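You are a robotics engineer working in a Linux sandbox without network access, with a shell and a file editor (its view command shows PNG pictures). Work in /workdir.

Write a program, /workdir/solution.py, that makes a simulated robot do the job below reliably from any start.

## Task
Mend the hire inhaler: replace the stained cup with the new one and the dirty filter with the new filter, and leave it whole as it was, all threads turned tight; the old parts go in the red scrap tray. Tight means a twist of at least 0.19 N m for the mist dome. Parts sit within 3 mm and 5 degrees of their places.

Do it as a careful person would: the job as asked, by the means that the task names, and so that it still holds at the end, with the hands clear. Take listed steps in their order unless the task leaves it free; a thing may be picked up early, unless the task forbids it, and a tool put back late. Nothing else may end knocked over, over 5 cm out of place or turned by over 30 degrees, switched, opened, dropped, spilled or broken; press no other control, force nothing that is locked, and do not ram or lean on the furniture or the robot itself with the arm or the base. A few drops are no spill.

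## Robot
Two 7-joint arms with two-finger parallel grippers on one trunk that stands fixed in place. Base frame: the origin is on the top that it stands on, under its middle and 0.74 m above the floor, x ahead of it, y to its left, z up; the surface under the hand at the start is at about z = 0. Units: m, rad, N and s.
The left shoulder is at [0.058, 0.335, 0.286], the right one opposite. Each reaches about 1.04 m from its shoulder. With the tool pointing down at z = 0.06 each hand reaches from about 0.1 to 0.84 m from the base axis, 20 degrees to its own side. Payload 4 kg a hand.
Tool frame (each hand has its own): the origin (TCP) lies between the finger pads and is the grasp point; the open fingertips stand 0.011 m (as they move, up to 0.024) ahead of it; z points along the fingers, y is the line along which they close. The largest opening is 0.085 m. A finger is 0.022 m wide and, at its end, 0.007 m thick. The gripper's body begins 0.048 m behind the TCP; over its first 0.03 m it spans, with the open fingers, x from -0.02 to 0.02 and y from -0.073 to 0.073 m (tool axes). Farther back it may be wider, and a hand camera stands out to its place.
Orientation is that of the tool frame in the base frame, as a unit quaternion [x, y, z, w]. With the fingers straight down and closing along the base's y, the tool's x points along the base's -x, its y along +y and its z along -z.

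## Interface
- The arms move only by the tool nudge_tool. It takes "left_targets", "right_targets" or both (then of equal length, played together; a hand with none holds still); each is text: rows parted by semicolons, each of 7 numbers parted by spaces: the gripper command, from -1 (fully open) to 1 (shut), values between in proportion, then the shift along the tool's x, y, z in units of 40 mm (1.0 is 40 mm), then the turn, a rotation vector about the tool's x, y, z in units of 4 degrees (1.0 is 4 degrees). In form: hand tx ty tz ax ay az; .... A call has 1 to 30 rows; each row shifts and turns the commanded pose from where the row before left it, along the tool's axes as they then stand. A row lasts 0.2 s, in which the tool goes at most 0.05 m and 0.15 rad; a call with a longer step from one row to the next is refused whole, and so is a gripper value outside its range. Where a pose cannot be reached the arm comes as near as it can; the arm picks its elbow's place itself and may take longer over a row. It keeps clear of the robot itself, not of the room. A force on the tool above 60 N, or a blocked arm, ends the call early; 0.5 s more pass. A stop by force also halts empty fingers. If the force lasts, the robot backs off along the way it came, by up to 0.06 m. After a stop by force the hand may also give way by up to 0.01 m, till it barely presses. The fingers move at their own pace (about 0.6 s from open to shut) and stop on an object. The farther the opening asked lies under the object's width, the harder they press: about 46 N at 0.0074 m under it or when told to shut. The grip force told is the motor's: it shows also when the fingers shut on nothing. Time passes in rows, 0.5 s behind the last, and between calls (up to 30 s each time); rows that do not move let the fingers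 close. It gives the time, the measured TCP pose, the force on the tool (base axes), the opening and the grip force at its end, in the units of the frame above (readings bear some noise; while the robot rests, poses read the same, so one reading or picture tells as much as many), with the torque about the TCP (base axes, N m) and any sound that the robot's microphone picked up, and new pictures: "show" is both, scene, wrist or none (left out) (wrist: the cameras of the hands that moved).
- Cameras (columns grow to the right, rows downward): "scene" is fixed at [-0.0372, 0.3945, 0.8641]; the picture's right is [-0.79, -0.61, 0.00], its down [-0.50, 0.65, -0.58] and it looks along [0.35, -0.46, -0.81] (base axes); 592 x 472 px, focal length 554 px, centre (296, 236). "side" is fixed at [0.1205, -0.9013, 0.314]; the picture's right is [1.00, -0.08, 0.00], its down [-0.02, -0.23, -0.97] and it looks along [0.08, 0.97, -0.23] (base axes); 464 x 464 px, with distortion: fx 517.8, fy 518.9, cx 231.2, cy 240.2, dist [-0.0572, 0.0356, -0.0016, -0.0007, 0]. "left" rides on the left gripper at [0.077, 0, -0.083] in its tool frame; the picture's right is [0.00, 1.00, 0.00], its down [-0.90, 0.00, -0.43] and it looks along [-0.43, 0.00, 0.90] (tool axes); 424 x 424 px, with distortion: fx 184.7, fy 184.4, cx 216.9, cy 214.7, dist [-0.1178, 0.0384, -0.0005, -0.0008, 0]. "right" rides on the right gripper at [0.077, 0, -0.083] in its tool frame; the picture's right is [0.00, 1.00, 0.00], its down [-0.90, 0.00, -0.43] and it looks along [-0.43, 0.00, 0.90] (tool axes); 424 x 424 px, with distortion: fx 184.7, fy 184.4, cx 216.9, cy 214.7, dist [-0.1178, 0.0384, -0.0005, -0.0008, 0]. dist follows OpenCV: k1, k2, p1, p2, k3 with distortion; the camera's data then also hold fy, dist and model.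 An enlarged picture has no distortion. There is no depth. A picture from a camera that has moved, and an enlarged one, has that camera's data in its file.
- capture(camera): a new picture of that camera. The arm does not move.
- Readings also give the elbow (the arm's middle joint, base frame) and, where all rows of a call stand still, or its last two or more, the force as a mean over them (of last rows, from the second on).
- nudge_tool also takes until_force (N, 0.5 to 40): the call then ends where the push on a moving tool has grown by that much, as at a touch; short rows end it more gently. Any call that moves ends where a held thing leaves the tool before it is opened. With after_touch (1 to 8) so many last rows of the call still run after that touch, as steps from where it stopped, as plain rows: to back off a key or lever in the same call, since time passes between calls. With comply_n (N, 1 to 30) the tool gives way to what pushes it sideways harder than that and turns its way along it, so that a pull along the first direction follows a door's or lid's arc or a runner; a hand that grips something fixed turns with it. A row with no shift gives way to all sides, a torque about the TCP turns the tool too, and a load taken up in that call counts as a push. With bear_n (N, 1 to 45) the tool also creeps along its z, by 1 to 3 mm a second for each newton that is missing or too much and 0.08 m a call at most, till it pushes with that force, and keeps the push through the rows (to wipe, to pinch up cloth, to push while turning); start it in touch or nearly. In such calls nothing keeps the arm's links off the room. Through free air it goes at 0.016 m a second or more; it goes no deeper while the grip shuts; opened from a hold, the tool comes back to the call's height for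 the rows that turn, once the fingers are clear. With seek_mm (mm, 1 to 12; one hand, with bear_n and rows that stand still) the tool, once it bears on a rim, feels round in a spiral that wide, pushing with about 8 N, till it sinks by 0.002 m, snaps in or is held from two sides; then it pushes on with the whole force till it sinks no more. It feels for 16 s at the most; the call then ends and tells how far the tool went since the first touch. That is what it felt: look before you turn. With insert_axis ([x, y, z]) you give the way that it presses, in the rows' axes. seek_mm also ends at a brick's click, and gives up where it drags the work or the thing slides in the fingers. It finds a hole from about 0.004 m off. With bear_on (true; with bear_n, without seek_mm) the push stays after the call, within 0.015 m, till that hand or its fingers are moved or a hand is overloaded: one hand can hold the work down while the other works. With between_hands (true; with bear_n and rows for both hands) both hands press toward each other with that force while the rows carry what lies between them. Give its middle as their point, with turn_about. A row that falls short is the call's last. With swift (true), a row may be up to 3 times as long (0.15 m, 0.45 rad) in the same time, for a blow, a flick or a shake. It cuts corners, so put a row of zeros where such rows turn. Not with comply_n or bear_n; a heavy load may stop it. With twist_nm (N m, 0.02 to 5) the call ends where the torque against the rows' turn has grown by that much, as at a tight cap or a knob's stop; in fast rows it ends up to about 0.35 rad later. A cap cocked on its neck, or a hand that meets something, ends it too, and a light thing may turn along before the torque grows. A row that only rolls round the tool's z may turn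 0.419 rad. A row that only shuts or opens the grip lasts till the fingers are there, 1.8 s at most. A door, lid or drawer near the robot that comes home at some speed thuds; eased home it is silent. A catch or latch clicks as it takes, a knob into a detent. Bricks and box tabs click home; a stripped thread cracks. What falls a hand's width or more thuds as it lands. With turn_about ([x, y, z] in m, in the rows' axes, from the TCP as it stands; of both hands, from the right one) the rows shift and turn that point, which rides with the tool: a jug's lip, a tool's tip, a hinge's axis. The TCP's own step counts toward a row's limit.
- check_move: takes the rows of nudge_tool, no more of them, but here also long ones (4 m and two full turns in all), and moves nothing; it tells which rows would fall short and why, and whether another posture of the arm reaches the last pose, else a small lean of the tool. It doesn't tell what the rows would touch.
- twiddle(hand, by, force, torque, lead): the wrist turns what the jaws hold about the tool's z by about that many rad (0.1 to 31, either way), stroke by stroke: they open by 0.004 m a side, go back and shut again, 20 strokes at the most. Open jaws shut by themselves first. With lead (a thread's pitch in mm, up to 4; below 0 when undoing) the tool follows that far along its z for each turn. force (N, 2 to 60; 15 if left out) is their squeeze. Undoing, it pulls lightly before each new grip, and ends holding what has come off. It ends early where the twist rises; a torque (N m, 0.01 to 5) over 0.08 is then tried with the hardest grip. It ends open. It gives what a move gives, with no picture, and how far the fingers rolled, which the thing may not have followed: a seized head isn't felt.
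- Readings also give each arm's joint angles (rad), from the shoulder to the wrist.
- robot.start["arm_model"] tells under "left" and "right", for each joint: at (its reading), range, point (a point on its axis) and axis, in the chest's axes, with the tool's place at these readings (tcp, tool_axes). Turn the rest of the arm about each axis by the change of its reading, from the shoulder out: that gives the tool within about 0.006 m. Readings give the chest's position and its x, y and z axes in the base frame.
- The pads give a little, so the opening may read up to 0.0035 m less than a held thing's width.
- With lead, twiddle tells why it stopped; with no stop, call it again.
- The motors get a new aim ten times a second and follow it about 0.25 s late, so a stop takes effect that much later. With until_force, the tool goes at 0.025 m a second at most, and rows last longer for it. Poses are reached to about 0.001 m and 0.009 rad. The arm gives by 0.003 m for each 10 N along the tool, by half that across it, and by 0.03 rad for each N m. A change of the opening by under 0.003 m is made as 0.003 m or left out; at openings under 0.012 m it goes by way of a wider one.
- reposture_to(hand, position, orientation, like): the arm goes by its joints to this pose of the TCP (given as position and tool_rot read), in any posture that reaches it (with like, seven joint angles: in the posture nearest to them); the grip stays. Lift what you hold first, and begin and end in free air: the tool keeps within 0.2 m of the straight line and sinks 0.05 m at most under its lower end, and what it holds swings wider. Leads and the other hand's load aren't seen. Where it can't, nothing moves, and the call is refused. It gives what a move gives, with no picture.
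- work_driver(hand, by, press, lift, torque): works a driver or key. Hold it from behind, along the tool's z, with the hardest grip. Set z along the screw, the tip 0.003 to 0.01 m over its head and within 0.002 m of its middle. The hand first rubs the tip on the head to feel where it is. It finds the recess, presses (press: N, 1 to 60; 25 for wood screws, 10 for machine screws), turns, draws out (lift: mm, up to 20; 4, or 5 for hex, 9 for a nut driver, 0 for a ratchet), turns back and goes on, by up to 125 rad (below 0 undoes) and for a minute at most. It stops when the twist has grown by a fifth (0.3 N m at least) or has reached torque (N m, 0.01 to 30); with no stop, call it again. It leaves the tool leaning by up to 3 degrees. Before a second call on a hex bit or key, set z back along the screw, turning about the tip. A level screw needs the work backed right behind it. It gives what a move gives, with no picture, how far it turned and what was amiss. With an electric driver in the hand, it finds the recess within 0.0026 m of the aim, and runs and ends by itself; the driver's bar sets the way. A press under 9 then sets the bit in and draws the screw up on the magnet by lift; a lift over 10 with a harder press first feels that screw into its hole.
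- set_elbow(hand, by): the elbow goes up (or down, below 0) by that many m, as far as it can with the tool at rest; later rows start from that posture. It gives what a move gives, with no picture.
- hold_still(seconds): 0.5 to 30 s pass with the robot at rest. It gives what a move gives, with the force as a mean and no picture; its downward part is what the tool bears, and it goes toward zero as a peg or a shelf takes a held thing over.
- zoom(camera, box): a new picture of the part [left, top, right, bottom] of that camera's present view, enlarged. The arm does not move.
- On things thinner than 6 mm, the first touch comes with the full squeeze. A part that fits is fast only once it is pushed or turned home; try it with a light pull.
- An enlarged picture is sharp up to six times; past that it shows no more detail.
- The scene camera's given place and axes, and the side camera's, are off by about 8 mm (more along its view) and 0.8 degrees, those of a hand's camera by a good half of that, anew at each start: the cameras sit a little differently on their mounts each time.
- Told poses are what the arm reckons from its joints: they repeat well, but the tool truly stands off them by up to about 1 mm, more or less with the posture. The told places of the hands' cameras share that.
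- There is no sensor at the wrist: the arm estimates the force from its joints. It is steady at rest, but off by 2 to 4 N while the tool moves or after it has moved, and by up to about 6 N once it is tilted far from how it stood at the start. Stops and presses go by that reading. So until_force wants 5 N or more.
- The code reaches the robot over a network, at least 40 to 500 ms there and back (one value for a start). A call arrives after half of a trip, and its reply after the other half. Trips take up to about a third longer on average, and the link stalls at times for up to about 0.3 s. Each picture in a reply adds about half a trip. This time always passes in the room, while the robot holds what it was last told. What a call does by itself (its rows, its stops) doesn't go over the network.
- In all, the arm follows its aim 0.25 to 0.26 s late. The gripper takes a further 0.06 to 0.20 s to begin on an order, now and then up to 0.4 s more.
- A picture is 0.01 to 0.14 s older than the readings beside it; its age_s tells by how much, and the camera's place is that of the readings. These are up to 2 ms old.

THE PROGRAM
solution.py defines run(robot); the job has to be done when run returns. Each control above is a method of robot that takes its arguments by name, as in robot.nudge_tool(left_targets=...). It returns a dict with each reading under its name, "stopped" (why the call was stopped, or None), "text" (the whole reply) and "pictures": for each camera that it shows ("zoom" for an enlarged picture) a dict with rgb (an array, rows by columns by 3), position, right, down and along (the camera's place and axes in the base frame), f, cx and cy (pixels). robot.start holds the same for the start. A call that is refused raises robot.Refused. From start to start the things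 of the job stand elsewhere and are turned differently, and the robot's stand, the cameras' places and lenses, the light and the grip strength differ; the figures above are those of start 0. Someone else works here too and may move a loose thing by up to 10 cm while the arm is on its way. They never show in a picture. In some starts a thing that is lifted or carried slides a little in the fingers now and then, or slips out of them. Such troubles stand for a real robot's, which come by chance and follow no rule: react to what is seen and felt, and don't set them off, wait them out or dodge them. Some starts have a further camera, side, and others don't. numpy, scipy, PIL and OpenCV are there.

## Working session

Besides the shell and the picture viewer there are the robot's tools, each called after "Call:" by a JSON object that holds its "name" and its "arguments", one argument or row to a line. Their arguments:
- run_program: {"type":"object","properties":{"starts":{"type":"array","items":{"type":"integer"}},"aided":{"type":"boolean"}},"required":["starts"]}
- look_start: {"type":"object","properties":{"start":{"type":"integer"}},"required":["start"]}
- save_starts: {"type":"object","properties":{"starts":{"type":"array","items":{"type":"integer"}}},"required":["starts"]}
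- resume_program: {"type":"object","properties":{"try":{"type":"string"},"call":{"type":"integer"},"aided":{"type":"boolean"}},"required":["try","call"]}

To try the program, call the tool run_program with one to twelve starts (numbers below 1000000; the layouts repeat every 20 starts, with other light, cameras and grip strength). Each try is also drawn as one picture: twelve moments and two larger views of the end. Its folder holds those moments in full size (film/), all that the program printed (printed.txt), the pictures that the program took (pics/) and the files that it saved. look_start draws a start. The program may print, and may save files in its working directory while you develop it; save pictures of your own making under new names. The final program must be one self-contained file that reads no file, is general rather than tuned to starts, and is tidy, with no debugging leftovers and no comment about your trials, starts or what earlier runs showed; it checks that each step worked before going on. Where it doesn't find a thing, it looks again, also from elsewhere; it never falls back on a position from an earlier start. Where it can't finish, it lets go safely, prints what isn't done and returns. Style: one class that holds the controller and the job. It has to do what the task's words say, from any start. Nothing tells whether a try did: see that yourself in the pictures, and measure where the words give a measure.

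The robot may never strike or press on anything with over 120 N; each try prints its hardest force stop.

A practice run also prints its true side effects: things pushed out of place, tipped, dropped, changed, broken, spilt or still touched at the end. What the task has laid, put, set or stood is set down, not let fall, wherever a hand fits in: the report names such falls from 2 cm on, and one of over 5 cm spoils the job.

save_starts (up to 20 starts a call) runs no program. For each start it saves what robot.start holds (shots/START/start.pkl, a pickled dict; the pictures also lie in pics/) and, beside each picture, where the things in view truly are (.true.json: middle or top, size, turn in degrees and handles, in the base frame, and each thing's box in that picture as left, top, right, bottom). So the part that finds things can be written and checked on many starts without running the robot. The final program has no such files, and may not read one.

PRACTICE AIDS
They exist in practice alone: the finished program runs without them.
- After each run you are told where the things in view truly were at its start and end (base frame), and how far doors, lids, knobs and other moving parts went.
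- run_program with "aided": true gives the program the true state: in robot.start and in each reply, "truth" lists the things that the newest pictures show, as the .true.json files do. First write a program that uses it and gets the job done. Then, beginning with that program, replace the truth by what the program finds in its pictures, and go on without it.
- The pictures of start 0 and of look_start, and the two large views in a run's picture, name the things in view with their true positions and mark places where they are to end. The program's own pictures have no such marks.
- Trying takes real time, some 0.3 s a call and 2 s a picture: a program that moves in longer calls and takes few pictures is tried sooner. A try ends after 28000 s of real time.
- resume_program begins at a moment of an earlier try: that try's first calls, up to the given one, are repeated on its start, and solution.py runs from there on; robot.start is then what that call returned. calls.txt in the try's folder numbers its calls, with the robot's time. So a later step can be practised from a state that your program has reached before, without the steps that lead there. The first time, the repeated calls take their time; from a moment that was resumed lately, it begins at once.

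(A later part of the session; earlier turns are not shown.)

Call:
{"name": "run_program", "arguments": {
  "starts": [100,105,108,110,113,114,115,116,117,136,139,123],
  "aided": true
}}

```text
start 100: the program ran to its end; ended at 1164 s after 568 calls; force stops 0; side effects: none; picture: runs/035_start100/film.png
truly, at the start (base frame, m): new cup middle [0.133, 0.054, 0.019], turned 51.0 degrees; new filter middle [0.28, 0.274, 0.014], turned -17.0 degrees; mist dome middle [0.312, 0.062, 0.09], turned -80.0 degrees; mouthpiece middle [0.312, 0.062, 0.126], turned -80.0 degrees; filter cap middle [0.331, -0.041, 0.071], turned -80.0 degrees; stained cup middle [0.312, 0.062, 0.071], turned -80.0 degrees; red scrap tray top [0.246, -0.308, 0.004], turned -49.0 degrees; leaflet middle [0.513, 0.137, 0.133], turned -88.0 degrees; hire inhaler middle [0.315, 0.017, 0.037], turned -80.0 degrees; sea salt spray box middle [0.524, 0.475, 0.075], turned -84.0 degrees; scrap tray middle [0.246, -0.308, 0.014], turned -49.0 degrees
truly, at the end (base frame, m): new cup middle [0.311, 0.063, 0.071], turned 43.0 degrees; new filter middle [0.332, -0.042, 0.066], turned -30.0 degrees; mist dome middle [0.311, 0.062, 0.09], turned -74.0 degrees; mouthpiece middle [0.311, 0.062, 0.126], turned -74.0 degrees; filter cap middle [0.331, -0.041, 0.071], turned 10.0 degrees; stained cup middle [0.229, -0.292, 0.023], turned -40.0 degrees; dirty filter middle [0.266, -0.329, 0.018], turned -79.0 degrees; red scrap tray top [0.246, -0.308, 0.004], turned -49.0 degrees; sea salt spray box middle [0.503, 0.558, 0.075], turned -77.0 degrees; sea salt spray box middle [0.524, 0.475, 0.075], turned -84.0 degrees; wash bottle middle [0.66, -0.38, 0.105], turned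 -105.0 degrees; leaflet middle [0.349, 0.857, 0.133], turned -170.0 degrees; scrap tray middle [0.246, -0.308, 0.014], turned -49.0 degrees; box of nitrile gloves middle [0.707, -0.701, 0.033], turned -76.0 degrees
DROP new cup [0.1321 0.0537 0.0474] install/lift/rise/move
Trouble: the new cup slipped out of the fingers.
DROP mist dome [0.3118 0.0622 0.1425] put_dome_on/insert/move
Trouble: the mist dome slipped out of the fingers.
The mist dome took a twist of 0.80 N m.
DROP new filter [ 0.3295 -0.0404  0.1086] install/insert/move
Trouble: the new filter slipped out of the fingers.
The inhaler is mended.
REAL 1379 CPU 128

start 105: the program ran to its end; ended at 1060 s after 639 calls; force stops 0; side effects: none; picture: runs/035_start105/film.png
truly, at the start (base frame, m): new cup middle [0.257, 0.345, 0.019], turned -111.0 degrees; new filter middle [0.125, 0.191, 0.014], turned 92.0 degrees; mist dome middle [0.334, 0.132, 0.09], turned -85.0 degrees; mouthpiece middle [0.334, 0.132, 0.126], turned -85.0 degrees; filter cap middle [0.344, 0.027, 0.071], turned -85.0 degrees; stained cup middle [0.334, 0.132, 0.071], turned -85.0 degrees; red scrap tray top [0.198, -0.209, 0.004], turned -99.0 degrees; leaflet middle [0.538, 0.223, 0.133], turned -85.0 degrees; hire inhaler middle [0.333, 0.086, 0.037], turned -85.0 degrees; sea salt spray box middle [0.58, 0.526, 0.075], turned -89.0 degrees; sea salt spray box middle [0.567, 0.61, 0.075], turned -82.0 degrees
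truly, at the end (base frame, m): new cup middle [0.334, 0.132, 0.071], turned -113.0 degrees; mist dome middle [0.334, 0.132, 0.09], turned 146.0 degrees; mouthpiece middle [0.334, 0.132, 0.126], turned 146.0 degrees; filter cap middle [0.344, 0.027, 0.071], turned 56.0 degrees; stained cup middle [0.204, -0.181, 0.023], turned -105.0 degrees; dirty filter middle [0.198, -0.231, 0.018], turned -114.0 degrees; red scrap tray top [0.198, -0.21, 0.004], turned -99.0 degrees; sea salt spray box middle [0.567, 0.61, 0.075], turned -82.0 degrees; sea salt spray box middle [0.58, 0.526, 0.075], turned -89.0 degrees; wash bottle middle [0.643, -0.338, 0.105], turned -110.0 degrees; box of nitrile gloves middle [0.662, -0.662, 0.033], turned -81.0 degrees; leaflet middle [0.538, 0.223, 0.133], turned -85.0 degrees; pouring frame middle [0.428, -0.844, 0.005], turned -87.0 degrees
DROP stained cup [0.333  0.1324 0.0997] scrap/lift/rise/move
Trouble: the stained cup slipped out of the fingers.
DROP new cup [0.3318 0.1321 0.133 ] install/insert/move
Trouble: the new cup slipped out of the fingers.
DROP mist dome [0.3331 0.1325 0.1061] put_dome_on/insert/lower/gives_way/move
Trouble: the mist dome slipped out of the fingers.
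The mist dome took a twist of 0.94 N m.
DROP new filter [0.3431 0.0282 0.1144] install/insert/move
Trouble: the new filter slipped out of the fingers.
The inhaler is mended.
REAL 1354 CPU 154

start 108: the program ran to its end; ended at 999 s after 636 calls; force stops 0; side effects: none; picture: runs/035_start108/film.png
truly, at the start (base frame, m): new cup middle [0.263, 0.368, 0.019], turned -115.0 degrees; new filter middle [0.16, 0.307, 0.014], turned -168.0 degrees; mist dome middle [0.341, 0.117, 0.09], turned -91.0 degrees; mouthpiece middle [0.341, 0.117, 0.126], turned -91.0 degrees; filter cap middle [0.339, 0.012, 0.071], turned -91.0 degrees; stained cup middle [0.341, 0.117, 0.071], turned -91.0 degrees; red scrap tray top [0.358, -0.24, 0.004], turned -104.0 degrees; leaflet middle [0.549, 0.167, 0.133], turned -93.0 degrees; hire inhaler middle [0.336, 0.072, 0.037], turned -91.0 degrees; scrap tray middle [0.358, -0.24, 0.014], turned -104.0 degrees; sea salt spray box middle [0.63, 0.481, 0.075], turned -95.0 degrees; wash bottle middle [0.596, -0.384, 0.105], turned -116.0 degrees
truly, at the end (base frame, m): new cup middle [0.341, 0.117, 0.071], turned -165.0 degrees; new filter middle [0.34, 0.012, 0.066], turned -62.0 degrees; mist dome middle [0.341, 0.117, 0.09], turned -145.0 degrees; mouthpiece middle [0.341, 0.117, 0.126], turned -145.0 degrees; filter cap middle [0.339, 0.012, 0.071], turned 18.0 degrees; stained cup middle [0.366, -0.218, 0.023], turned -111.0 degrees; dirty filter middle [0.354, -0.267, 0.018], turned -60.0 degrees; red scrap tray top [0.358, -0.24, 0.004], turned -104.0 degrees; sea salt spray box middle [0.626, 0.566, 0.075], turned -88.0 degrees; sea salt spray box middle [0.63, 0.481, 0.075], turned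 -95.0 degrees; wash bottle middle [0.596, -0.384, 0.105], turned -116.0 degrees; box of nitrile gloves middle [0.579, -0.708, 0.033], turned -87.0 degrees; leaflet middle [0.533, 0.889, 0.133], turned 179.0 degrees
DROP mist dome [0.3416 0.1174 0.1035] take_dome_off/relax/move
Trouble: the mist dome slipped out of the fingers.
DROP stained cup [0.3415 0.1162 0.099 ] scrap/lift/rise/move
Trouble: the stained cup slipped out of the fingers.
DROP filter cap [0.3418 0.0073 0.0857] take_cap_off/comes_off/move
Trouble: the filter cap slipped out of the fingers.
The mist dome took a twist of 0.61 N m.
DROP new filter [0.3426 0.0157 0.1163] install/insert/move
Trouble: the new filter slipped out of the fingers.
The inhaler is mended.
REAL 1350 CPU 156

start 110: the program ran to its end; ended at 1383 s after 665 calls; force stops 0; side effects: none; picture: runs/035_start110/film.png
truly, at the start (base frame, m): new cup middle [0.063, 0.126, 0.019], turned -2.0 degrees; new filter middle [0.078, -0.037, 0.014], turned -16.0 degrees; mist dome middle [0.221, 0.015, 0.09], turned -45.0 degrees; mouthpiece middle [0.221, 0.015, 0.126], turned -45.0 degrees; filter cap middle [0.295, -0.059, 0.071], turned -45.0 degrees; stained cup middle [0.221, 0.015, 0.071], turned -45.0 degrees; red scrap tray top [0.335, -0.337, 0.004], turned -10.0 degrees; leaflet middle [0.36, 0.153, 0.133], turned -39.0 degrees; scrap tray middle [0.335, -0.337, 0.014], turned -10.0 degrees; hire inhaler middle [0.249, -0.02, 0.037], turned -45.0 degrees; wash bottle middle [0.758, -0.15, 0.105], turned -70.0 degrees
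truly, at the end (base frame, m): new cup middle [0.222, 0.015, 0.071], turned -33.0 degrees; new filter middle [0.295, -0.059, 0.066], turned -15.0 degrees; mist dome middle [0.222, 0.015, 0.09], turned -138.0 degrees; mouthpiece middle [0.222, 0.015, 0.126], turned -138.0 degrees; filter cap middle [0.295, -0.059, 0.071], turned 12.0 degrees; stained cup middle [0.362, -0.339, 0.023], turned -75.0 degrees; dirty filter middle [0.312, -0.335, 0.018], turned -105.0 degrees; red scrap tray top [0.335, -0.337, 0.004], turned -10.0 degrees; sea salt spray box middle [0.16, 0.476, 0.075], turned -49.0 degrees; scrap tray middle [0.335, -0.337, 0.014], turned -10.0 degrees; sea salt spray box middle [0.096, 0.532, 0.075], turned -42.0 degrees
DROP mist dome [0.2214 0.0154 0.1031] take_dome_off/relax/move
Trouble: the mist dome slipped out of the fingers.
Trouble: the right hand finds no clear way.
Trouble: the left hand finds no clear way.
DROP filter cap [ 0.5033 -0.1392  0.0626] take_cap_off/park/set_down/lower/move
Trouble: the filter cap slipped out of the fingers.
DROP new cup [0.2215 0.0143 0.1333] install/insert/move
Trouble: the new cup slipped out of the fingers.
The mist dome took a twist of 0.58 N m.
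DROP new filter [ 0.2974 -0.0633  0.1159] install/insert/move
Trouble: the new filter slipped out of the fingers.
The inhaler is mended.
REAL 1633 CPU 191

start 113: the program ran to its end; ended at 1238 s after 697 calls; force stops 0; side effects: none; picture: runs/035_start113/film.png
truly, at the start (base frame, m): new cup middle [0.18, 0.309, 0.019], turned -11.0 degrees; new filter middle [0.112, 0.179, 0.014], turned -103.0 degrees; mist dome middle [0.24, 0.08, 0.09], turned -59.0 degrees; mouthpiece middle [0.24, 0.08, 0.126], turned -59.0 degrees; filter cap middle [0.294, -0.011, 0.071], turned -59.0 degrees; stained cup middle [0.24, 0.08, 0.071], turned -59.0 degrees; red scrap tray top [0.253, -0.273, 0.004], turned -56.0 degrees; leaflet middle [0.457, 0.133, 0.133], turned -55.0 degrees; hire inhaler middle [0.259, 0.038, 0.037], turned -59.0 degrees; sea salt spray box middle [0.293, 0.541, 0.075], turned -63.0 degrees; wash bottle middle [0.721, -0.211, 0.105], turned -84.0 degrees; scrap tray middle [0.253, -0.273, 0.014], turned -56.0 degrees
truly, at the end (base frame, m): new cup middle [0.24, 0.08, 0.071], turned 85.0 degrees; new filter middle [0.293, -0.01, 0.066], turned -103.0 degrees; mist dome middle [0.24, 0.08, 0.09], turned 178.0 degrees; mouthpiece middle [0.24, 0.08, 0.126], turned 178.0 degrees; filter cap middle [0.294, -0.011, 0.071], turned 18.0 degrees; stained cup middle [0.238, -0.251, 0.023], turned -30.0 degrees; dirty filter middle [0.259, -0.292, 0.018], turned -58.0 degrees; red scrap tray top [0.253, -0.273, 0.004], turned -56.0 degrees; sea salt spray box middle [0.293, 0.541, 0.075], turned -63.0 degrees; sea salt spray box middle [0.244, 0.611, 0.075], turned -56.0 degrees
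DROP new cup [0.2404 0.0819 0.1343] install/insert/move
Trouble: the new cup slipped out of the fingers.
Trouble: the right hand finds no clear way.
DROP mist dome [0.2402 0.0801 0.1438] put_dome_on/insert/move
Trouble: the mist dome slipped out of the fingers.
The mist dome took a twist of 0.60 N m.
DROP new filter [ 0.2939 -0.0101  0.1101] install/insert/move
Trouble: the new filter slipped out of the fingers.
DROP filter cap [ 0.2925 -0.0095  0.0838] put_cap_on/insert/lower/ease/move
Trouble: the filter cap slipped out of the fingers.
The inhaler is mended.
REAL 1581 CPU 209

start 114: the program ran to its end; ended at 1112 s after 635 calls; force stops 0; side effects: none; picture: runs/035_start114/film.png
truly, at the start (base frame, m): new cup middle [0.381, 0.245, 0.019], turned 51.0 degrees; new filter middle [0.248, 0.101, 0.014], turned 132.0 degrees; mist dome middle [0.367, 0.05, 0.09], turned -103.0 degrees; mouthpiece middle [0.367, 0.05, 0.126], turned -103.0 degrees; filter cap middle [0.343, -0.052, 0.071], turned -103.0 degrees; stained cup middle [0.367, 0.05, 0.071], turned -103.0 degrees; red scrap tray top [0.198, -0.201, 0.004], turned -106.0 degrees; leaflet middle [0.561, 0.082, 0.133], turned -106.0 degrees; hire inhaler middle [0.352, 0.008, 0.037], turned -103.0 degrees; sea salt spray box middle [0.725, 0.346, 0.075], turned -107.0 degrees; scrap tray middle [0.198, -0.201, 0.014], turned -106.0 degrees; sea salt spray box middle [0.738, 0.431, 0.075], turned -100.0 degrees; wash bottle middle [0.511, -0.493, 0.105], turned -128.0 degrees
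truly, at the end (base frame, m): new cup middle [0.367, 0.05, 0.071], turned 35.0 degrees; new filter middle [0.343, -0.051, 0.066], turned 132.0 degrees; mist dome middle [0.367, 0.05, 0.09], turned 53.0 degrees; mouthpiece middle [0.367, 0.05, 0.126], turned 53.0 degrees; filter cap middle [0.343, -0.052, 0.071], turned -12.0 degrees; stained cup middle [0.195, -0.224, 0.023], turned 156.0 degrees; dirty filter middle [0.207, -0.178, 0.018], turned -153.0 degrees; red scrap tray top [0.198, -0.202, 0.004], turned -106.0 degrees; wash bottle middle [0.511, -0.493, 0.105], turned -128.0 degrees; box of nitrile gloves middle [0.27, 0.756, 0.033], turned 161.0 degrees; box of nitrile gloves middle [0.428, -0.806, 0.033], turned -99.0 degrees; sea salt spray box middle [0.738, 0.431, 0.075], turned -100.0 degrees
DROP mist dome [0.3666 0.0508 0.1115] take_dome_off/lift/rise/move
Trouble: the mist dome slipped out of the fingers.
DROP stained cup [ 0.2055 -0.1762  0.0519] scrap/set_down/lower/gives_way/move
Trouble: the stained cup slipped out of the fingers.
DROP new cup [0.3667 0.0499 0.1278] install/insert/move
Trouble: the new cup slipped out of the fingers.
The mist dome took a twist of 0.70 N m.
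DROP filter cap [ 0.342  -0.0516  0.1115] put_cap_on/insert/lower/move
Trouble: the filter cap slipped out of the fingers.
The inhaler is mended.
REAL 1367 CPU 150

start 115: the program ran to its end; ended at 2014 s after 906 calls; force stops 0; side effects: none; picture: runs/035_start115/film.png
truly, at the start (base frame, m): new cup middle [0.324, 0.308, 0.019], turned -42.0 degrees; new filter middle [0.4, 0.206, 0.014], turned -85.0 degrees; mist dome middle [0.385, 0.108, 0.09], turned -91.0 degrees; mouthpiece middle [0.385, 0.108, 0.126], turned -91.0 degrees; filter cap middle [0.383, 0.003, 0.071], turned -91.0 degrees; stained cup middle [0.385, 0.108, 0.071], turned -91.0 degrees; red scrap tray top [0.301, -0.194, 0.004], turned -109.0 degrees; hire inhaler middle [0.379, 0.063, 0.037], turned -91.0 degrees; scrap tray middle [0.301, -0.194, 0.014], turned -109.0 degrees; leaflet middle [0.598, 0.019, 0.133], turned -90.0 degrees; sea salt spray box middle [0.673, 0.473, 0.075], turned -95.0 degrees; sea salt spray box middle [0.669, 0.558, 0.075], turned -88.0 degrees
truly, at the end (base frame, m): new cup middle [0.445, 0.191, 0.018], turned 64.0 degrees; new filter middle [0.4, 0.206, 0.014], turned -85.0 degrees; mist dome middle [0.4, -0.61, 0.029], turned 98.0 degrees; mouthpiece middle [0.435, -0.604, 0.019], turned 96.0 degrees; filter cap middle [0.22, 0.14, 0.016], turned 39.0 degrees; stained cup middle [0.29, -0.221, 0.023], turned 149.0 degrees; dirty filter middle [0.383, 0.005, 0.066], turned -90.0 degrees; red scrap tray top [0.298, -0.196, 0.004], turned -110.0 degrees; sea salt spray box middle [0.669, 0.558, 0.075], turned -88.0 degrees; wash bottle middle [0.641, -0.393, 0.105], turned -116.0 degrees; sea salt spray box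 middle [0.673, 0.473, 0.075], turned -95.0 degrees; box of nitrile gloves middle [0.626, -0.72, 0.033], turned -87.0 degrees
DROP new cup [0.3871 0.1079 0.134 ] install/insert/move
Trouble: the new cup slipped out of the fingers.
DROP mist dome [0.3858 0.1086 0.1415] put_dome_on/insert/move
Trouble: the mist dome slipped out of the fingers.
Trouble: the mist dome is not to be found.
Trouble: the mist dome is not to be found.
Trouble: the mist dome is not to be found.
Trouble: the mist dome is not to be found.
Trouble: the mist dome is not to be found.
Trouble: the mist dome is not to be found.
Trouble: the mist dome is not to be found.
Not done: screwing the mist dome on; putting the dirty filter in the tray; fitting the new filter; pressing the filter cap on; a last look at the dirty filter; a last look at the stained cup.
REAL 2481 CPU 636

start 116: the program ran to its end; ended at 1329 s after 657 calls; force stops 0; side effects: none; picture: runs/035_start116/film.png
truly, at the start (base frame, m): new cup middle [0.304, 0.248, 0.019], turned -126.0 degrees; new filter middle [0.236, 0.146, 0.014], turned 84.0 degrees; mist dome middle [0.401, -0.058, 0.09], turned -83.0 degrees; mouthpiece middle [0.401, -0.058, 0.126], turned -83.0 degrees; filter cap middle [0.415, -0.163, 0.071], turned -83.0 degrees; stained cup middle [0.401, -0.058, 0.071], turned -83.0 degrees; red scrap tray top [0.285, -0.32, 0.004], turned -81.0 degrees; leaflet middle [0.604, 0.037, 0.133], turned -76.0 degrees; hire inhaler middle [0.402, -0.104, 0.037], turned -83.0 degrees; scrap tray middle [0.285, -0.32, 0.014], turned -81.0 degrees
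truly, at the end (base frame, m): new cup middle [0.401, -0.058, 0.071], turned -156.0 degrees; new filter middle [0.415, -0.163, 0.066], turned 38.0 degrees; mist dome middle [0.402, -0.058, 0.09], turned -174.0 degrees; mouthpiece middle [0.402, -0.058, 0.126], turned -174.0 degrees; filter cap middle [0.415, -0.162, 0.071], turned -37.0 degrees; stained cup middle [0.294, -0.353, 0.023], turned -173.0 degrees; dirty filter middle [0.281, -0.3, 0.018], turned -113.0 degrees; red scrap tray top [0.285, -0.322, 0.004], turned -81.0 degrees; leaflet middle [0.475, 0.734, 0.133], turned -173.0 degrees; sea salt spray box middle [0.616, 0.428, 0.075], turned -80.0 degrees; sea salt spray box middle [0.632, 0.345, 0.075], turned -87.0 degrees; wash bottle middle [0.728, -0.516, 0.105], turned -108.0 degrees; scrap tray middle [0.285, -0.322, 0.014], turned -81.0 degrees
DROP mist dome [0.34   0.0797 0.0414] take_dome_off/park/set_down/lower/ease/move
Trouble: the mist dome slipped out of the fingers.
DROP filter cap [ 0.445  -0.2997  0.0697] take_cap_off/park/set_down/move
Trouble: the filter cap slipped out of the fingers.
DROP new cup [ 0.4021 -0.0579  0.1302] install/insert/move
Trouble: the new cup slipped out of the fingers.
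The mist dome took a twist of 1.02 N m.
Trouble: the new filter is not where it was.
DROP new filter [ 0.4152 -0.1629  0.1095] install/insert/move
Trouble: the new filter slipped out of the fingers.
The inhaler is mended.
REAL 1580 CPU 192

start 117: the program ran to its end; ended at 1125 s after 608 calls; force stops 0; side effects: none; picture: runs/035_start117/film.png
truly, at the start (base frame, m): new cup middle [0.318, 0.281, 0.019], turned -149.0 degrees; new filter middle [0.4, 0.254, 0.014], turned 51.0 degrees; mist dome middle [0.316, 0.149, 0.09], turned -83.0 degrees; mouthpiece middle [0.316, 0.149, 0.126], turned -83.0 degrees; filter cap middle [0.329, 0.045, 0.071], turned -83.0 degrees; stained cup middle [0.316, 0.149, 0.071], turned -83.0 degrees; red scrap tray top [0.297, -0.204, 0.004], turned -115.0 degrees; leaflet middle [0.559, 0.13, 0.133], turned -83.0 degrees; sea salt spray box middle [0.548, 0.551, 0.075], turned -87.0 degrees; hire inhaler middle [0.316, 0.104, 0.037], turned -83.0 degrees; sea salt spray box middle [0.531, 0.635, 0.075], turned -80.0 degrees; scrap tray middle [0.297, -0.204, 0.014], turned -115.0 degrees
truly, at the end (base frame, m): new cup middle [0.316, 0.15, 0.071], turned -178.0 degrees; new filter middle [0.329, 0.046, 0.066], turned -49.0 degrees; mist dome middle [0.316, 0.149, 0.09], turned -174.0 degrees; mouthpiece middle [0.316, 0.149, 0.126], turned -174.0 degrees; filter cap middle [0.329, 0.045, 0.071], turned 62.0 degrees; stained cup middle [0.31, -0.188, 0.023], turned -123.0 degrees; dirty filter middle [0.286, -0.226, 0.018], turned -152.0 degrees; red scrap tray top [0.297, -0.205, 0.004], turned -115.0 degrees; sea salt spray box middle [0.548, 0.551, 0.075], turned -87.0 degrees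; box of nitrile gloves middle [0.671, -0.633, 0.033], turned -79.0 degrees; wash bottle middle [0.64, -0.31, 0.105], turned -108.0 degrees; pouring frame middle [0.444, -0.823, 0.005], turned -85.0 degrees; tip plate middle [0.354, -0.834, 0.007], turned -80.0 degrees
DROP new cup [0.3176 0.2808 0.0474] install/lift/rise/move
Trouble: the new cup slipped out of the fingers.
The mist dome took a twist of 0.83 N m.
DROP dirty filter [ 0.2863 -0.2248  0.0429] scrap/set_down/lower/gives_way/move
Trouble: the dirty filter slipped out of the fingers.
DROP new filter [0.3996 0.2539 0.0394] install/lift/rise/move
Trouble: the new filter slipped out of the fingers.
DROP filter cap [0.3297 0.0454 0.1165] put_cap_on/insert/move
Trouble: the filter cap slipped out of the fingers.
The inhaler is mended.
REAL 1381 CPU 146

start 136: the program ran to its end; ended at 1045 s after 648 calls; force stops 0; side effects: none; picture: runs/035_start136/film.png
truly, at the start (base frame, m): new cup middle [0.304, 0.248, 0.019], turned -126.0 degrees; new filter middle [0.236, 0.146, 0.014], turned 84.0 degrees; mist dome middle [0.401, -0.059, 0.09], turned -83.0 degrees; mouthpiece middle [0.401, -0.059, 0.126], turned -83.0 degrees; filter cap middle [0.415, -0.163, 0.071], turned -83.0 degrees; stained cup middle [0.401, -0.059, 0.071], turned -83.0 degrees; red scrap tray top [0.285, -0.321, 0.004], turned -81.0 degrees; leaflet middle [0.604, 0.036, 0.133], turned -76.0 degrees; scrap tray middle [0.285, -0.321, 0.014], turned -81.0 degrees; hire inhaler middle [0.402, -0.104, 0.037], turned -83.0 degrees; sea salt spray box middle [0.633, 0.344, 0.075], turned -87.0 degrees; wash bottle middle [0.728, -0.516, 0.105], turned -108.0 degrees; sea salt spray box middle [0.616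, 0.428, 0.075], turned -80.0 degrees
truly, at the end (base frame, m): new cup middle [0.401, -0.059, 0.071], turned -154.0 degrees; new filter middle [0.415, -0.163, 0.066], turned 39.0 degrees; mist dome middle [0.401, -0.059, 0.09], turned 175.0 degrees; mouthpiece middle [0.401, -0.059, 0.126], turned 174.0 degrees; filter cap middle [0.415, -0.163, 0.071], turned -3.0 degrees; stained cup middle [0.284, -0.3, 0.023], turned -81.0 degrees; dirty filter middle [0.289, -0.344, 0.018], turned 166.0 degrees; red scrap tray top [0.285, -0.321, 0.004], turned -81.0 degrees; leaflet middle [0.475, 0.734, 0.133], turned -173.0 degrees; sea salt spray box middle [0.616, 0.428, 0.075], turned -80.0 degrees; sea salt spray box middle [0.633, 0.344, 0.075], turned -87.0 degrees; wash bottle middle [0.728, -0.516, 0.105], turned -108.0 degrees; scrap tray middle [0.285, -0.321, 0.014], turned -81.0 degrees
DROP filter cap [ 0.4176 -0.1664  0.0852] take_cap_off/comes_off/move
Trouble: the filter cap slipped out of the fingers.
DROP new cup [ 0.4014 -0.0584  0.1328] install/insert/move
Trouble: the new cup slipped out of the fingers.
DROP mist dome [ 0.4008 -0.0583  0.1317] put_dome_on/insert/lower/move
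Trouble: the mist dome slipped out of the fingers.
The mist dome took a twist of 0.78 N m.
DROP new filter [ 0.4138 -0.1633  0.1111] install/insert/move
Trouble: the new filter slipped out of the fingers.
The inhaler is mended.
REAL 1409 CPU 162

start 139: the program ran to its end; ended at 1050 s after 573 calls; force stops 0; side effects: none; picture: runs/035_start139/film.png
truly, at the start (base frame, m): new cup middle [0.324, 0.218, 0.019], turned -11.0 degrees; new filter middle [0.353, 0.058, 0.014], turned 44.0 degrees; mist dome middle [0.395, -0.035, 0.09], turned -90.0 degrees; mouthpiece middle [0.395, -0.035, 0.126], turned -90.0 degrees; filter cap middle [0.394, -0.14, 0.071], turned -90.0 degrees; stained cup middle [0.395, -0.035, 0.071], turned -90.0 degrees; red scrap tray top [0.307, -0.306, 0.004], turned -92.0 degrees; leaflet middle [0.577, 0.05, 0.133], turned -88.0 degrees; hire inhaler middle [0.389, -0.08, 0.037], turned -90.0 degrees; scrap tray middle [0.307, -0.306, 0.014], turned -92.0 degrees; wash bottle middle [0.655, -0.533, 0.105], turned -115.0 degrees
truly, at the end (base frame, m): new cup middle [0.395, -0.035, 0.071], turned -35.0 degrees; new filter middle [0.395, -0.14, 0.066], turned -15.0 degrees; mist dome middle [0.395, -0.035, 0.09], turned 85.0 degrees; mouthpiece middle [0.395, -0.035, 0.126], turned 85.0 degrees; filter cap middle [0.394, -0.14, 0.071], turned 0.0 degrees; stained cup middle [0.311, -0.284, 0.023], turned -91.0 degrees; dirty filter middle [0.31, -0.335, 0.018], turned 150.0 degrees; red scrap tray top [0.307, -0.306, 0.004], turned -92.0 degrees; wash bottle middle [0.655, -0.533, 0.105], turned -115.0 degrees; leaflet middle [0.576, 0.74, 0.133], turned 180.0 degrees; sea salt spray box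 middle [0.673, 0.418, 0.075], turned -87.0 degrees; box of nitrile gloves middle [0.145, 0.632, 0.033], turned 174.0 degrees; scrap tray middle [0.307, -0.306, 0.014], turned -92.0 degrees
DROP mist dome [ 0.2399 -0.0203  0.0735] take_dome_off/park/set_down/lower/move
Trouble: the mist dome slipped out of the fingers.
DROP new cup [ 0.3949 -0.035   0.1337] install/insert/move
Trouble: the new cup slipped out of the fingers.
The mist dome took a twist of 0.73 N m.
DROP new filter [ 0.3937 -0.1393  0.1152] install/insert/move
Trouble: the new filter slipped out of the fingers.
The inhaler is mended.
REAL 1357 CPU 147

start 123: the program ran to its end; ended at 1178 s after 688 calls; force stops 0; side effects: none; picture: runs/035_start123/film.png
truly, at the start (base frame, m): new cup middle [0.304, -0.007, 0.019], turned 163.0 degrees; new filter middle [0.079, 0.227, 0.014], turned 98.0 degrees; mist dome middle [0.207, 0.076, 0.09], turned -91.0 degrees; mouthpiece middle [0.207, 0.076, 0.126], turned -91.0 degrees; filter cap middle [0.206, -0.029, 0.071], turned -91.0 degrees; stained cup middle [0.207, 0.076, 0.071], turned -91.0 degrees; red scrap tray top [0.209, -0.269, 0.004], turned -108.0 degrees; wash bottle middle [0.463, -0.424, 0.105], turned -116.0 degrees; sea salt spray box middle [0.495, 0.441, 0.075], turned -95.0 degrees; leaflet middle [0.445, 0.069, 0.133], turned -92.0 degrees; sea salt spray box middle [0.49, 0.526, 0.075], turned -88.0 degrees; scrap tray middle [0.209, -0.269, 0.014], turned -108.0 degrees
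truly, at the end (base frame, m): new cup middle [0.208, 0.076, 0.071], turned 53.0 degrees; new filter middle [0.206, -0.029, 0.066], turned 37.0 degrees; mist dome middle [0.208, 0.076, 0.09], turned -176.0 degrees; mouthpiece middle [0.208, 0.076, 0.126], turned -176.0 degrees; filter cap middle [0.206, -0.029, 0.071], turned 39.0 degrees; stained cup middle [0.215, -0.244, 0.023], turned 169.0 degrees; dirty filter middle [0.2, -0.294, 0.018], turned 29.0 degrees; red scrap tray top [0.209, -0.27, 0.004], turned -108.0 degrees; sea salt spray box middle [0.49, 0.526, 0.075], turned -88.0 degrees; wash bottle middle [0.463, -0.424, 0.105], turned -116.0 degrees; sea salt spray box middle [0.495, 0.441, 0.075], turned -95.0 degrees; box of nitrile gloves middle [0.448, -0.748, 0.033], turned -87.0 degrees; leaflet middle [0.396, 0.849, 0.133], turned 179.0 degrees
DROP stained cup [ 0.2195 -0.2461  0.0519] scrap/set_down/lower/gives_way/move
Trouble: the stained cup slipped out of the fingers.
DROP filter cap [0.262  0.223  0.0289] take_cap_off/park/set_down/lower/ease/move
Trouble: the filter cap slipped out of the fingers.
DROP mist dome [0.2078 0.0761 0.1319] put_dome_on/insert/lower/move
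Trouble: the mist dome slipped out of the fingers.
The mist dome took a twist of 0.69 N m.
Trouble: neither hand could get at the new filter.
DROP new filter [0.0819 0.2235 0.0409] install/lift/rise/move
Trouble: the new filter slipped out of the fingers.
Trouble: the new filter is not where it was.
The inhaler is mended.
REAL 1506 CPU 213
```

```bash
cd /workdir; awk '/^## DROP new cup/{f=1} f' runs/035_start115/log.txt | grep -v 'overlook\|walk_round\|picture\|LOCATE' | head -64 | sed -E 's/ q=\[[^]]*\]//; s/ gf=[0-9.]+//; s/ T=\[[^]]*\]//' | cut -c1-190
```

```text
## DROP new cup [0.3871 0.1079 0.134 ] install/insert/move
## Trouble: the new cup slipped out of the fingers.
214 let_go/back_off t=342 l p=[0.3877 0.1074 0.2107] y=-30.2 l=5.1 F=[1.2, -0.4, -0.8] o=0.0456  
   FIT make_out/<genexpr> new cup m=1.47 moved [0.8, -0.9, 0.9] tilt 0 err ([-0.1, -0.7, -0.3], 0)
   FIT make_out/<genexpr> new cup m=1.48 moved [0.7, -1.4, 1.0] tilt 1 err ([-0.1, -0.9, -0.3], 0)
   FIT find/make_out new cup m=1.23 moved [0.387  0.1087 0.0522] tilt 1 err ([-0.1, -0.9, -0.2], 0)
   SHARE 0.96
   FIT make_out/end_for_end new cup m=1.03 moved [-1.6, 0.4, -2.6] tilt 177 err ([-0.9, -0.8, -3.2], 0)
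## FOUND new cup True (array([0.387, 0.108, 0.071]), array([0., 0., 1.])) true ([0.386, 0.108, 0.071], 0)
253 install/take_for_seat/aim_at/examine/peer/travel t=417 r p=[0.337  0.0492 0.136 ] y=50.1 l=-0.3 F=[-0.6, 0.0, 0.6] o=0.0493  
   FIT examine/recognise new cup m=1.78 moved [0.0, -0.5, 0.0] tilt 0 err ([0.6, -0.2, -0.3], 0)
256 install/take_for_seat/grasp/travel t=419 r p=[0.3869 0.1085 0.1362] y=50.1 l=-0.3 F=[-2.3, -0.4, 0.8] o=0.0493  
257 install/take_for_seat/grasp t=420 r p=[0.3862 0.1088 0.1213] y=50.1 l=0.0 F=[-0.6, -0.8, 1.0] o=0.0493  
   FIT grasp/recognise new cup m=1.48 moved [-0.3, 0.4, 0.0] tilt 0 err ([0.4, 0.1, -0.3], 0)
259 install/take_for_seat/grasp t=421 r p=[0.3865 0.1085 0.1192] y=50.1 l=0.0 F=[-0.7, -1.0, 0.8] o=0.0493  
260 install/take_for_seat/grasp/lower t=423 r p=[0.3863 0.1085 0.1002] y=50.1 l=0.0 F=[-1.2, 0.0, 0.4] o=0.0493 {'until_force': 7} 
261 install/take_for_seat/grasp/set_jaws t=424 r p=[0.3864 0.1086 0.1002] y=50.1 l=0.0 F=[-1.2, 0.0, 0.5] o=0.0353  
262 install/lift/rise t=427 r p=[0.3861 0.1086 0.1506] y=50.1 l=0.0 F=[-1.7, -0.8, -0.7] o=0.0353  
264 install/insert/measure_seat/peer/travel t=429 r p=[0.337  0.0496 0.1208] y=50.1 l=0.1 F=[-1.1, 0.8, -0.7] o=0.0353  
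   FIT insert/measure_seat cup's well m=1.66 moved [-0.8, -0.5, 0.0] tilt 0 err [0.7, 0.1, -0.0]
   FIT insert/measure_load new cup m=1.06 moved [-0.0, -0.0, -0.1] tilt 0 err ([0.8, 0.4, -0.0], 0)
268 install/insert/travel t=431 r p=[0.3852 0.1088 0.1338] y=50.1 l=0.1 F=[-1.6, -0.9, -1.4] o=0.0353  
269 install/insert t=432 r p=[0.3854 0.109  0.129 ] y=50.1 l=0.0 F=[-2.0, -0.9, -0.9] o=0.0353  
270 install/insert t=433 r p=[0.3856 0.1086 0.1246] y=50.1 l=0.1 F=[-2.8, -0.9, -0.2] o=0.0353  
   FIT insert/measure_load new cup m=1.40 moved [0.0, 0.0, 0.2] tilt 0 err ([0.6, 0.0, -0.6], 0)
272 install/insert/lower t=435 r p=[0.3859 0.1086 0.0999] y=50.1 l=0.1 F=[-0.1, -1.1, 0.6] o=0.0353 {'until_force': 9} 
273 install/release/set_jaws t=436 r p=[0.3857 0.1085 0.0988] y=50.1 l=0.1 F=[-0.2, -0.8, -1.1] o=0.0496  
274 install/release/rise t=438 r p=[0.3854 0.1082 0.1327] y=50.1 l=0.0 F=[-0.7, -0.9, -1.8] o=0.0496  
276 install/check_seated/examine/peer/travel t=440 r p=[0.3362 0.0491 0.1371] y=50.1 l=-0.1 F=[0.2, 0.6, 0.7] o=0.0496  
   FIT examine/recognise new cup m=1.77 moved [0.2, -0.1, 0.0] tilt 0 err ([0.6, -0.0, 0.0], 0)
279 put_dome_on/take_for_seat/aim_at/examine/peer/travel t=443 r p=[ 0.193  -0.0522  0.1306] y=69.6 l=-0.2 F=[1.0, -0.5, 0.3] o=0.0704  
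   FIT examine/recognise mist dome m=1.77 moved [0.3, -0.6, 0.0] tilt 0 err ([0.1, -0.6, 0.0], 0)
282 put_dome_on/take_for_seat/grasp/travel t=445 r p=[0.2195 0.0216 0.1295] y=69.8 l=0.1 F=[-0.2, -0.7, -0.2] o=0.0704  
283 put_dome_on/take_for_seat/grasp t=446 r p=[0.2187 0.02   0.1147] y=69.9 l=0.1 F=[-1.0, -0.6, -0.5] o=0.0704  
   FIT grasp/recognise mist dome m=1.44 moved [0.2, 0.1, -0.0] tilt 0 err ([0.3, -0.4, -0.0], 0)
285 put_dome_on/take_for_seat/grasp t=447 r p=[0.2196 0.0209 0.1129] y=69.9 l=0.1 F=[-1.7, -0.9, -0.5] o=0.0704  
286 put_dome_on/take_for_seat/grasp/lower t=452 r p=[0.2194 0.0204 0.0384] y=69.9 l=0.1 F=[-0.9, -1.7, 0.5] o=0.0704 {'until_force': 7} 
287 put_dome_on/take_for_seat/grasp/set_jaws t=453 r p=[0.22   0.021  0.0395] y=69.9 l=0.1 F=[-0.9, -1.3, 2.4] o=0.0567  
288 put_dome_on/lift/rise t=455 r p=[0.2199 0.0203 0.051 ] y=69.9 l=0.1 F=[-0.1, -1.6, -1.0] o=0.0567  
290 put_dome_on/insert/measure_seat/peer/travel t=457 r p=[0.3357 0.0491 0.1205] y=50.2 l=-0.1 F=[-2.0, -0.1, -1.9] o=0.0567  
   FIT insert/measure_seat cup's well m=1.55 moved [-0.1, -0.0, -0.0] tilt 0 err [0.5, 0.1, 0.0]
   FIT insert/measure_load mist dome m=0.87 moved [-0.0, -0.0, 0.8] tilt 0 err ([-0.2, 0.5, 0.8], 0)
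294 put_dome_on/insert/travel t=461 r p=[0.3857 0.1092 0.1417] y=50.1 l=-0.1 F=[-1.6, -0.3, -1.2] o=0.0567  
295 put_dome_on/insert t=462 r p=[0.3858 0.1086 0.1415] y=50.1 l=0.0 F=[-1.4, -0.4, -0.4] o=0.0676  ['heard: thud, thud, thud']
## DROP mist dome [0.3858 0.1086 0.1415] put_dome_on/insert/move
## Trouble: the mist dome slipped out of the fingers.
296 let_go/back_off t=464 r p=[0.3858 0.1086 0.2103] y=50.1 l=-0.1 F=[0.3, -1.4, -3.0] o=0.0676  
   FIT make_out/<genexpr> mist dome m=0.16 moved [-5.3, -3.1, 9.0] tilt 0 err ([-495.7, 513.7, 121.5], 104)
   FIT make_out/<genexpr> mist dome m=0.33 moved [-11.9, -8.9, 6.4] tilt 23 err ([-492.8, 513.4, 117.8], 104)
   FIT find/make_out mist dome m=0.47 moved [0.5035 0.1611 0.0284] tilt 96 err ([-572.1, 496.2, 215.1], 104)
   FIT make_out/<genexpr> mist dome m=0.37 moved [-2.4, -6.0, 3.8] tilt 0 err ([-360.3, 617.3, 64.2], 104)
   FIT make_out/<genexpr> mist dome m=0.47 moved [2.2, 4.0, 7.9] tilt 10 err ([-356.2, 622.6, 69.0], 104)
   FIT find/make_out mist dome m=0.42 moved [0.3831 0.102  0.0651] tilt 28 err ([-339.2, 620.3, 58.1], 104)
   FIT make_out/<genexpr> mist dome m=0.00 moved [0.5, 2.4, 0.7] tilt 0 err ([-601.7, -366.6, 147.2], 104)
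   FIT make_out/<genexpr> mist dome m=0.00 moved [2.1, 6.9, -0.2] tilt 7 err ([-601.2, -365.1, 146.9], 104)
   FIT find/make_out mist dome m=0.11 moved [0.1555 0.4856 0.0431] tilt 110 err ([-990.4, -400.5, 350.4], 104)
   FIT make_out/<genexpr> mist dome m=0.41 moved [-2.7, -1.3, -2.3] tilt 0 err ([-359.6, 622.1, 63.3], 104)
   FIT make_out/<genexpr> mist dome m=0.51 moved [1.8, 4.0, 7.0] tilt 11 err ([-356.1, 622.1, 73.5], 104)
   FIT find/make_out mist dome m=0.46 moved [0.3783 0.103  0.0625] tilt 33 err ([-356.8, 632.5, 74.1], 104)
   FIT make_out/<genexpr> mist dome m=0.37 moved [8.5, -4.2, -2.2] tilt 0 err ([-234.6, 674.7, 15.6], 104)
   FIT make_out/<genexpr> mist dome m=0.67 moved [8.8, -2.9, 4.7] tilt 13 err ([-239.7, 675.1, 25.2], 104)
   FIT find/make_out mist dome m=0.48 moved [0.3521 0.0848 0.0825] tilt 35 err ([-200.0, 656.8, -10.3], 104)
   FIT make_out/<genexpr> mist dome m=0.44 moved [-2.8, 4.0, 1.4] tilt 0 err ([-371.9, 620.4, 65.6], 104)
   FIT make_out/<genexpr> mist dome m=0.46 moved [2.6, 2.4, -1.3] tilt 3 err ([-367.8, 619.0, 63.4], 104)
```

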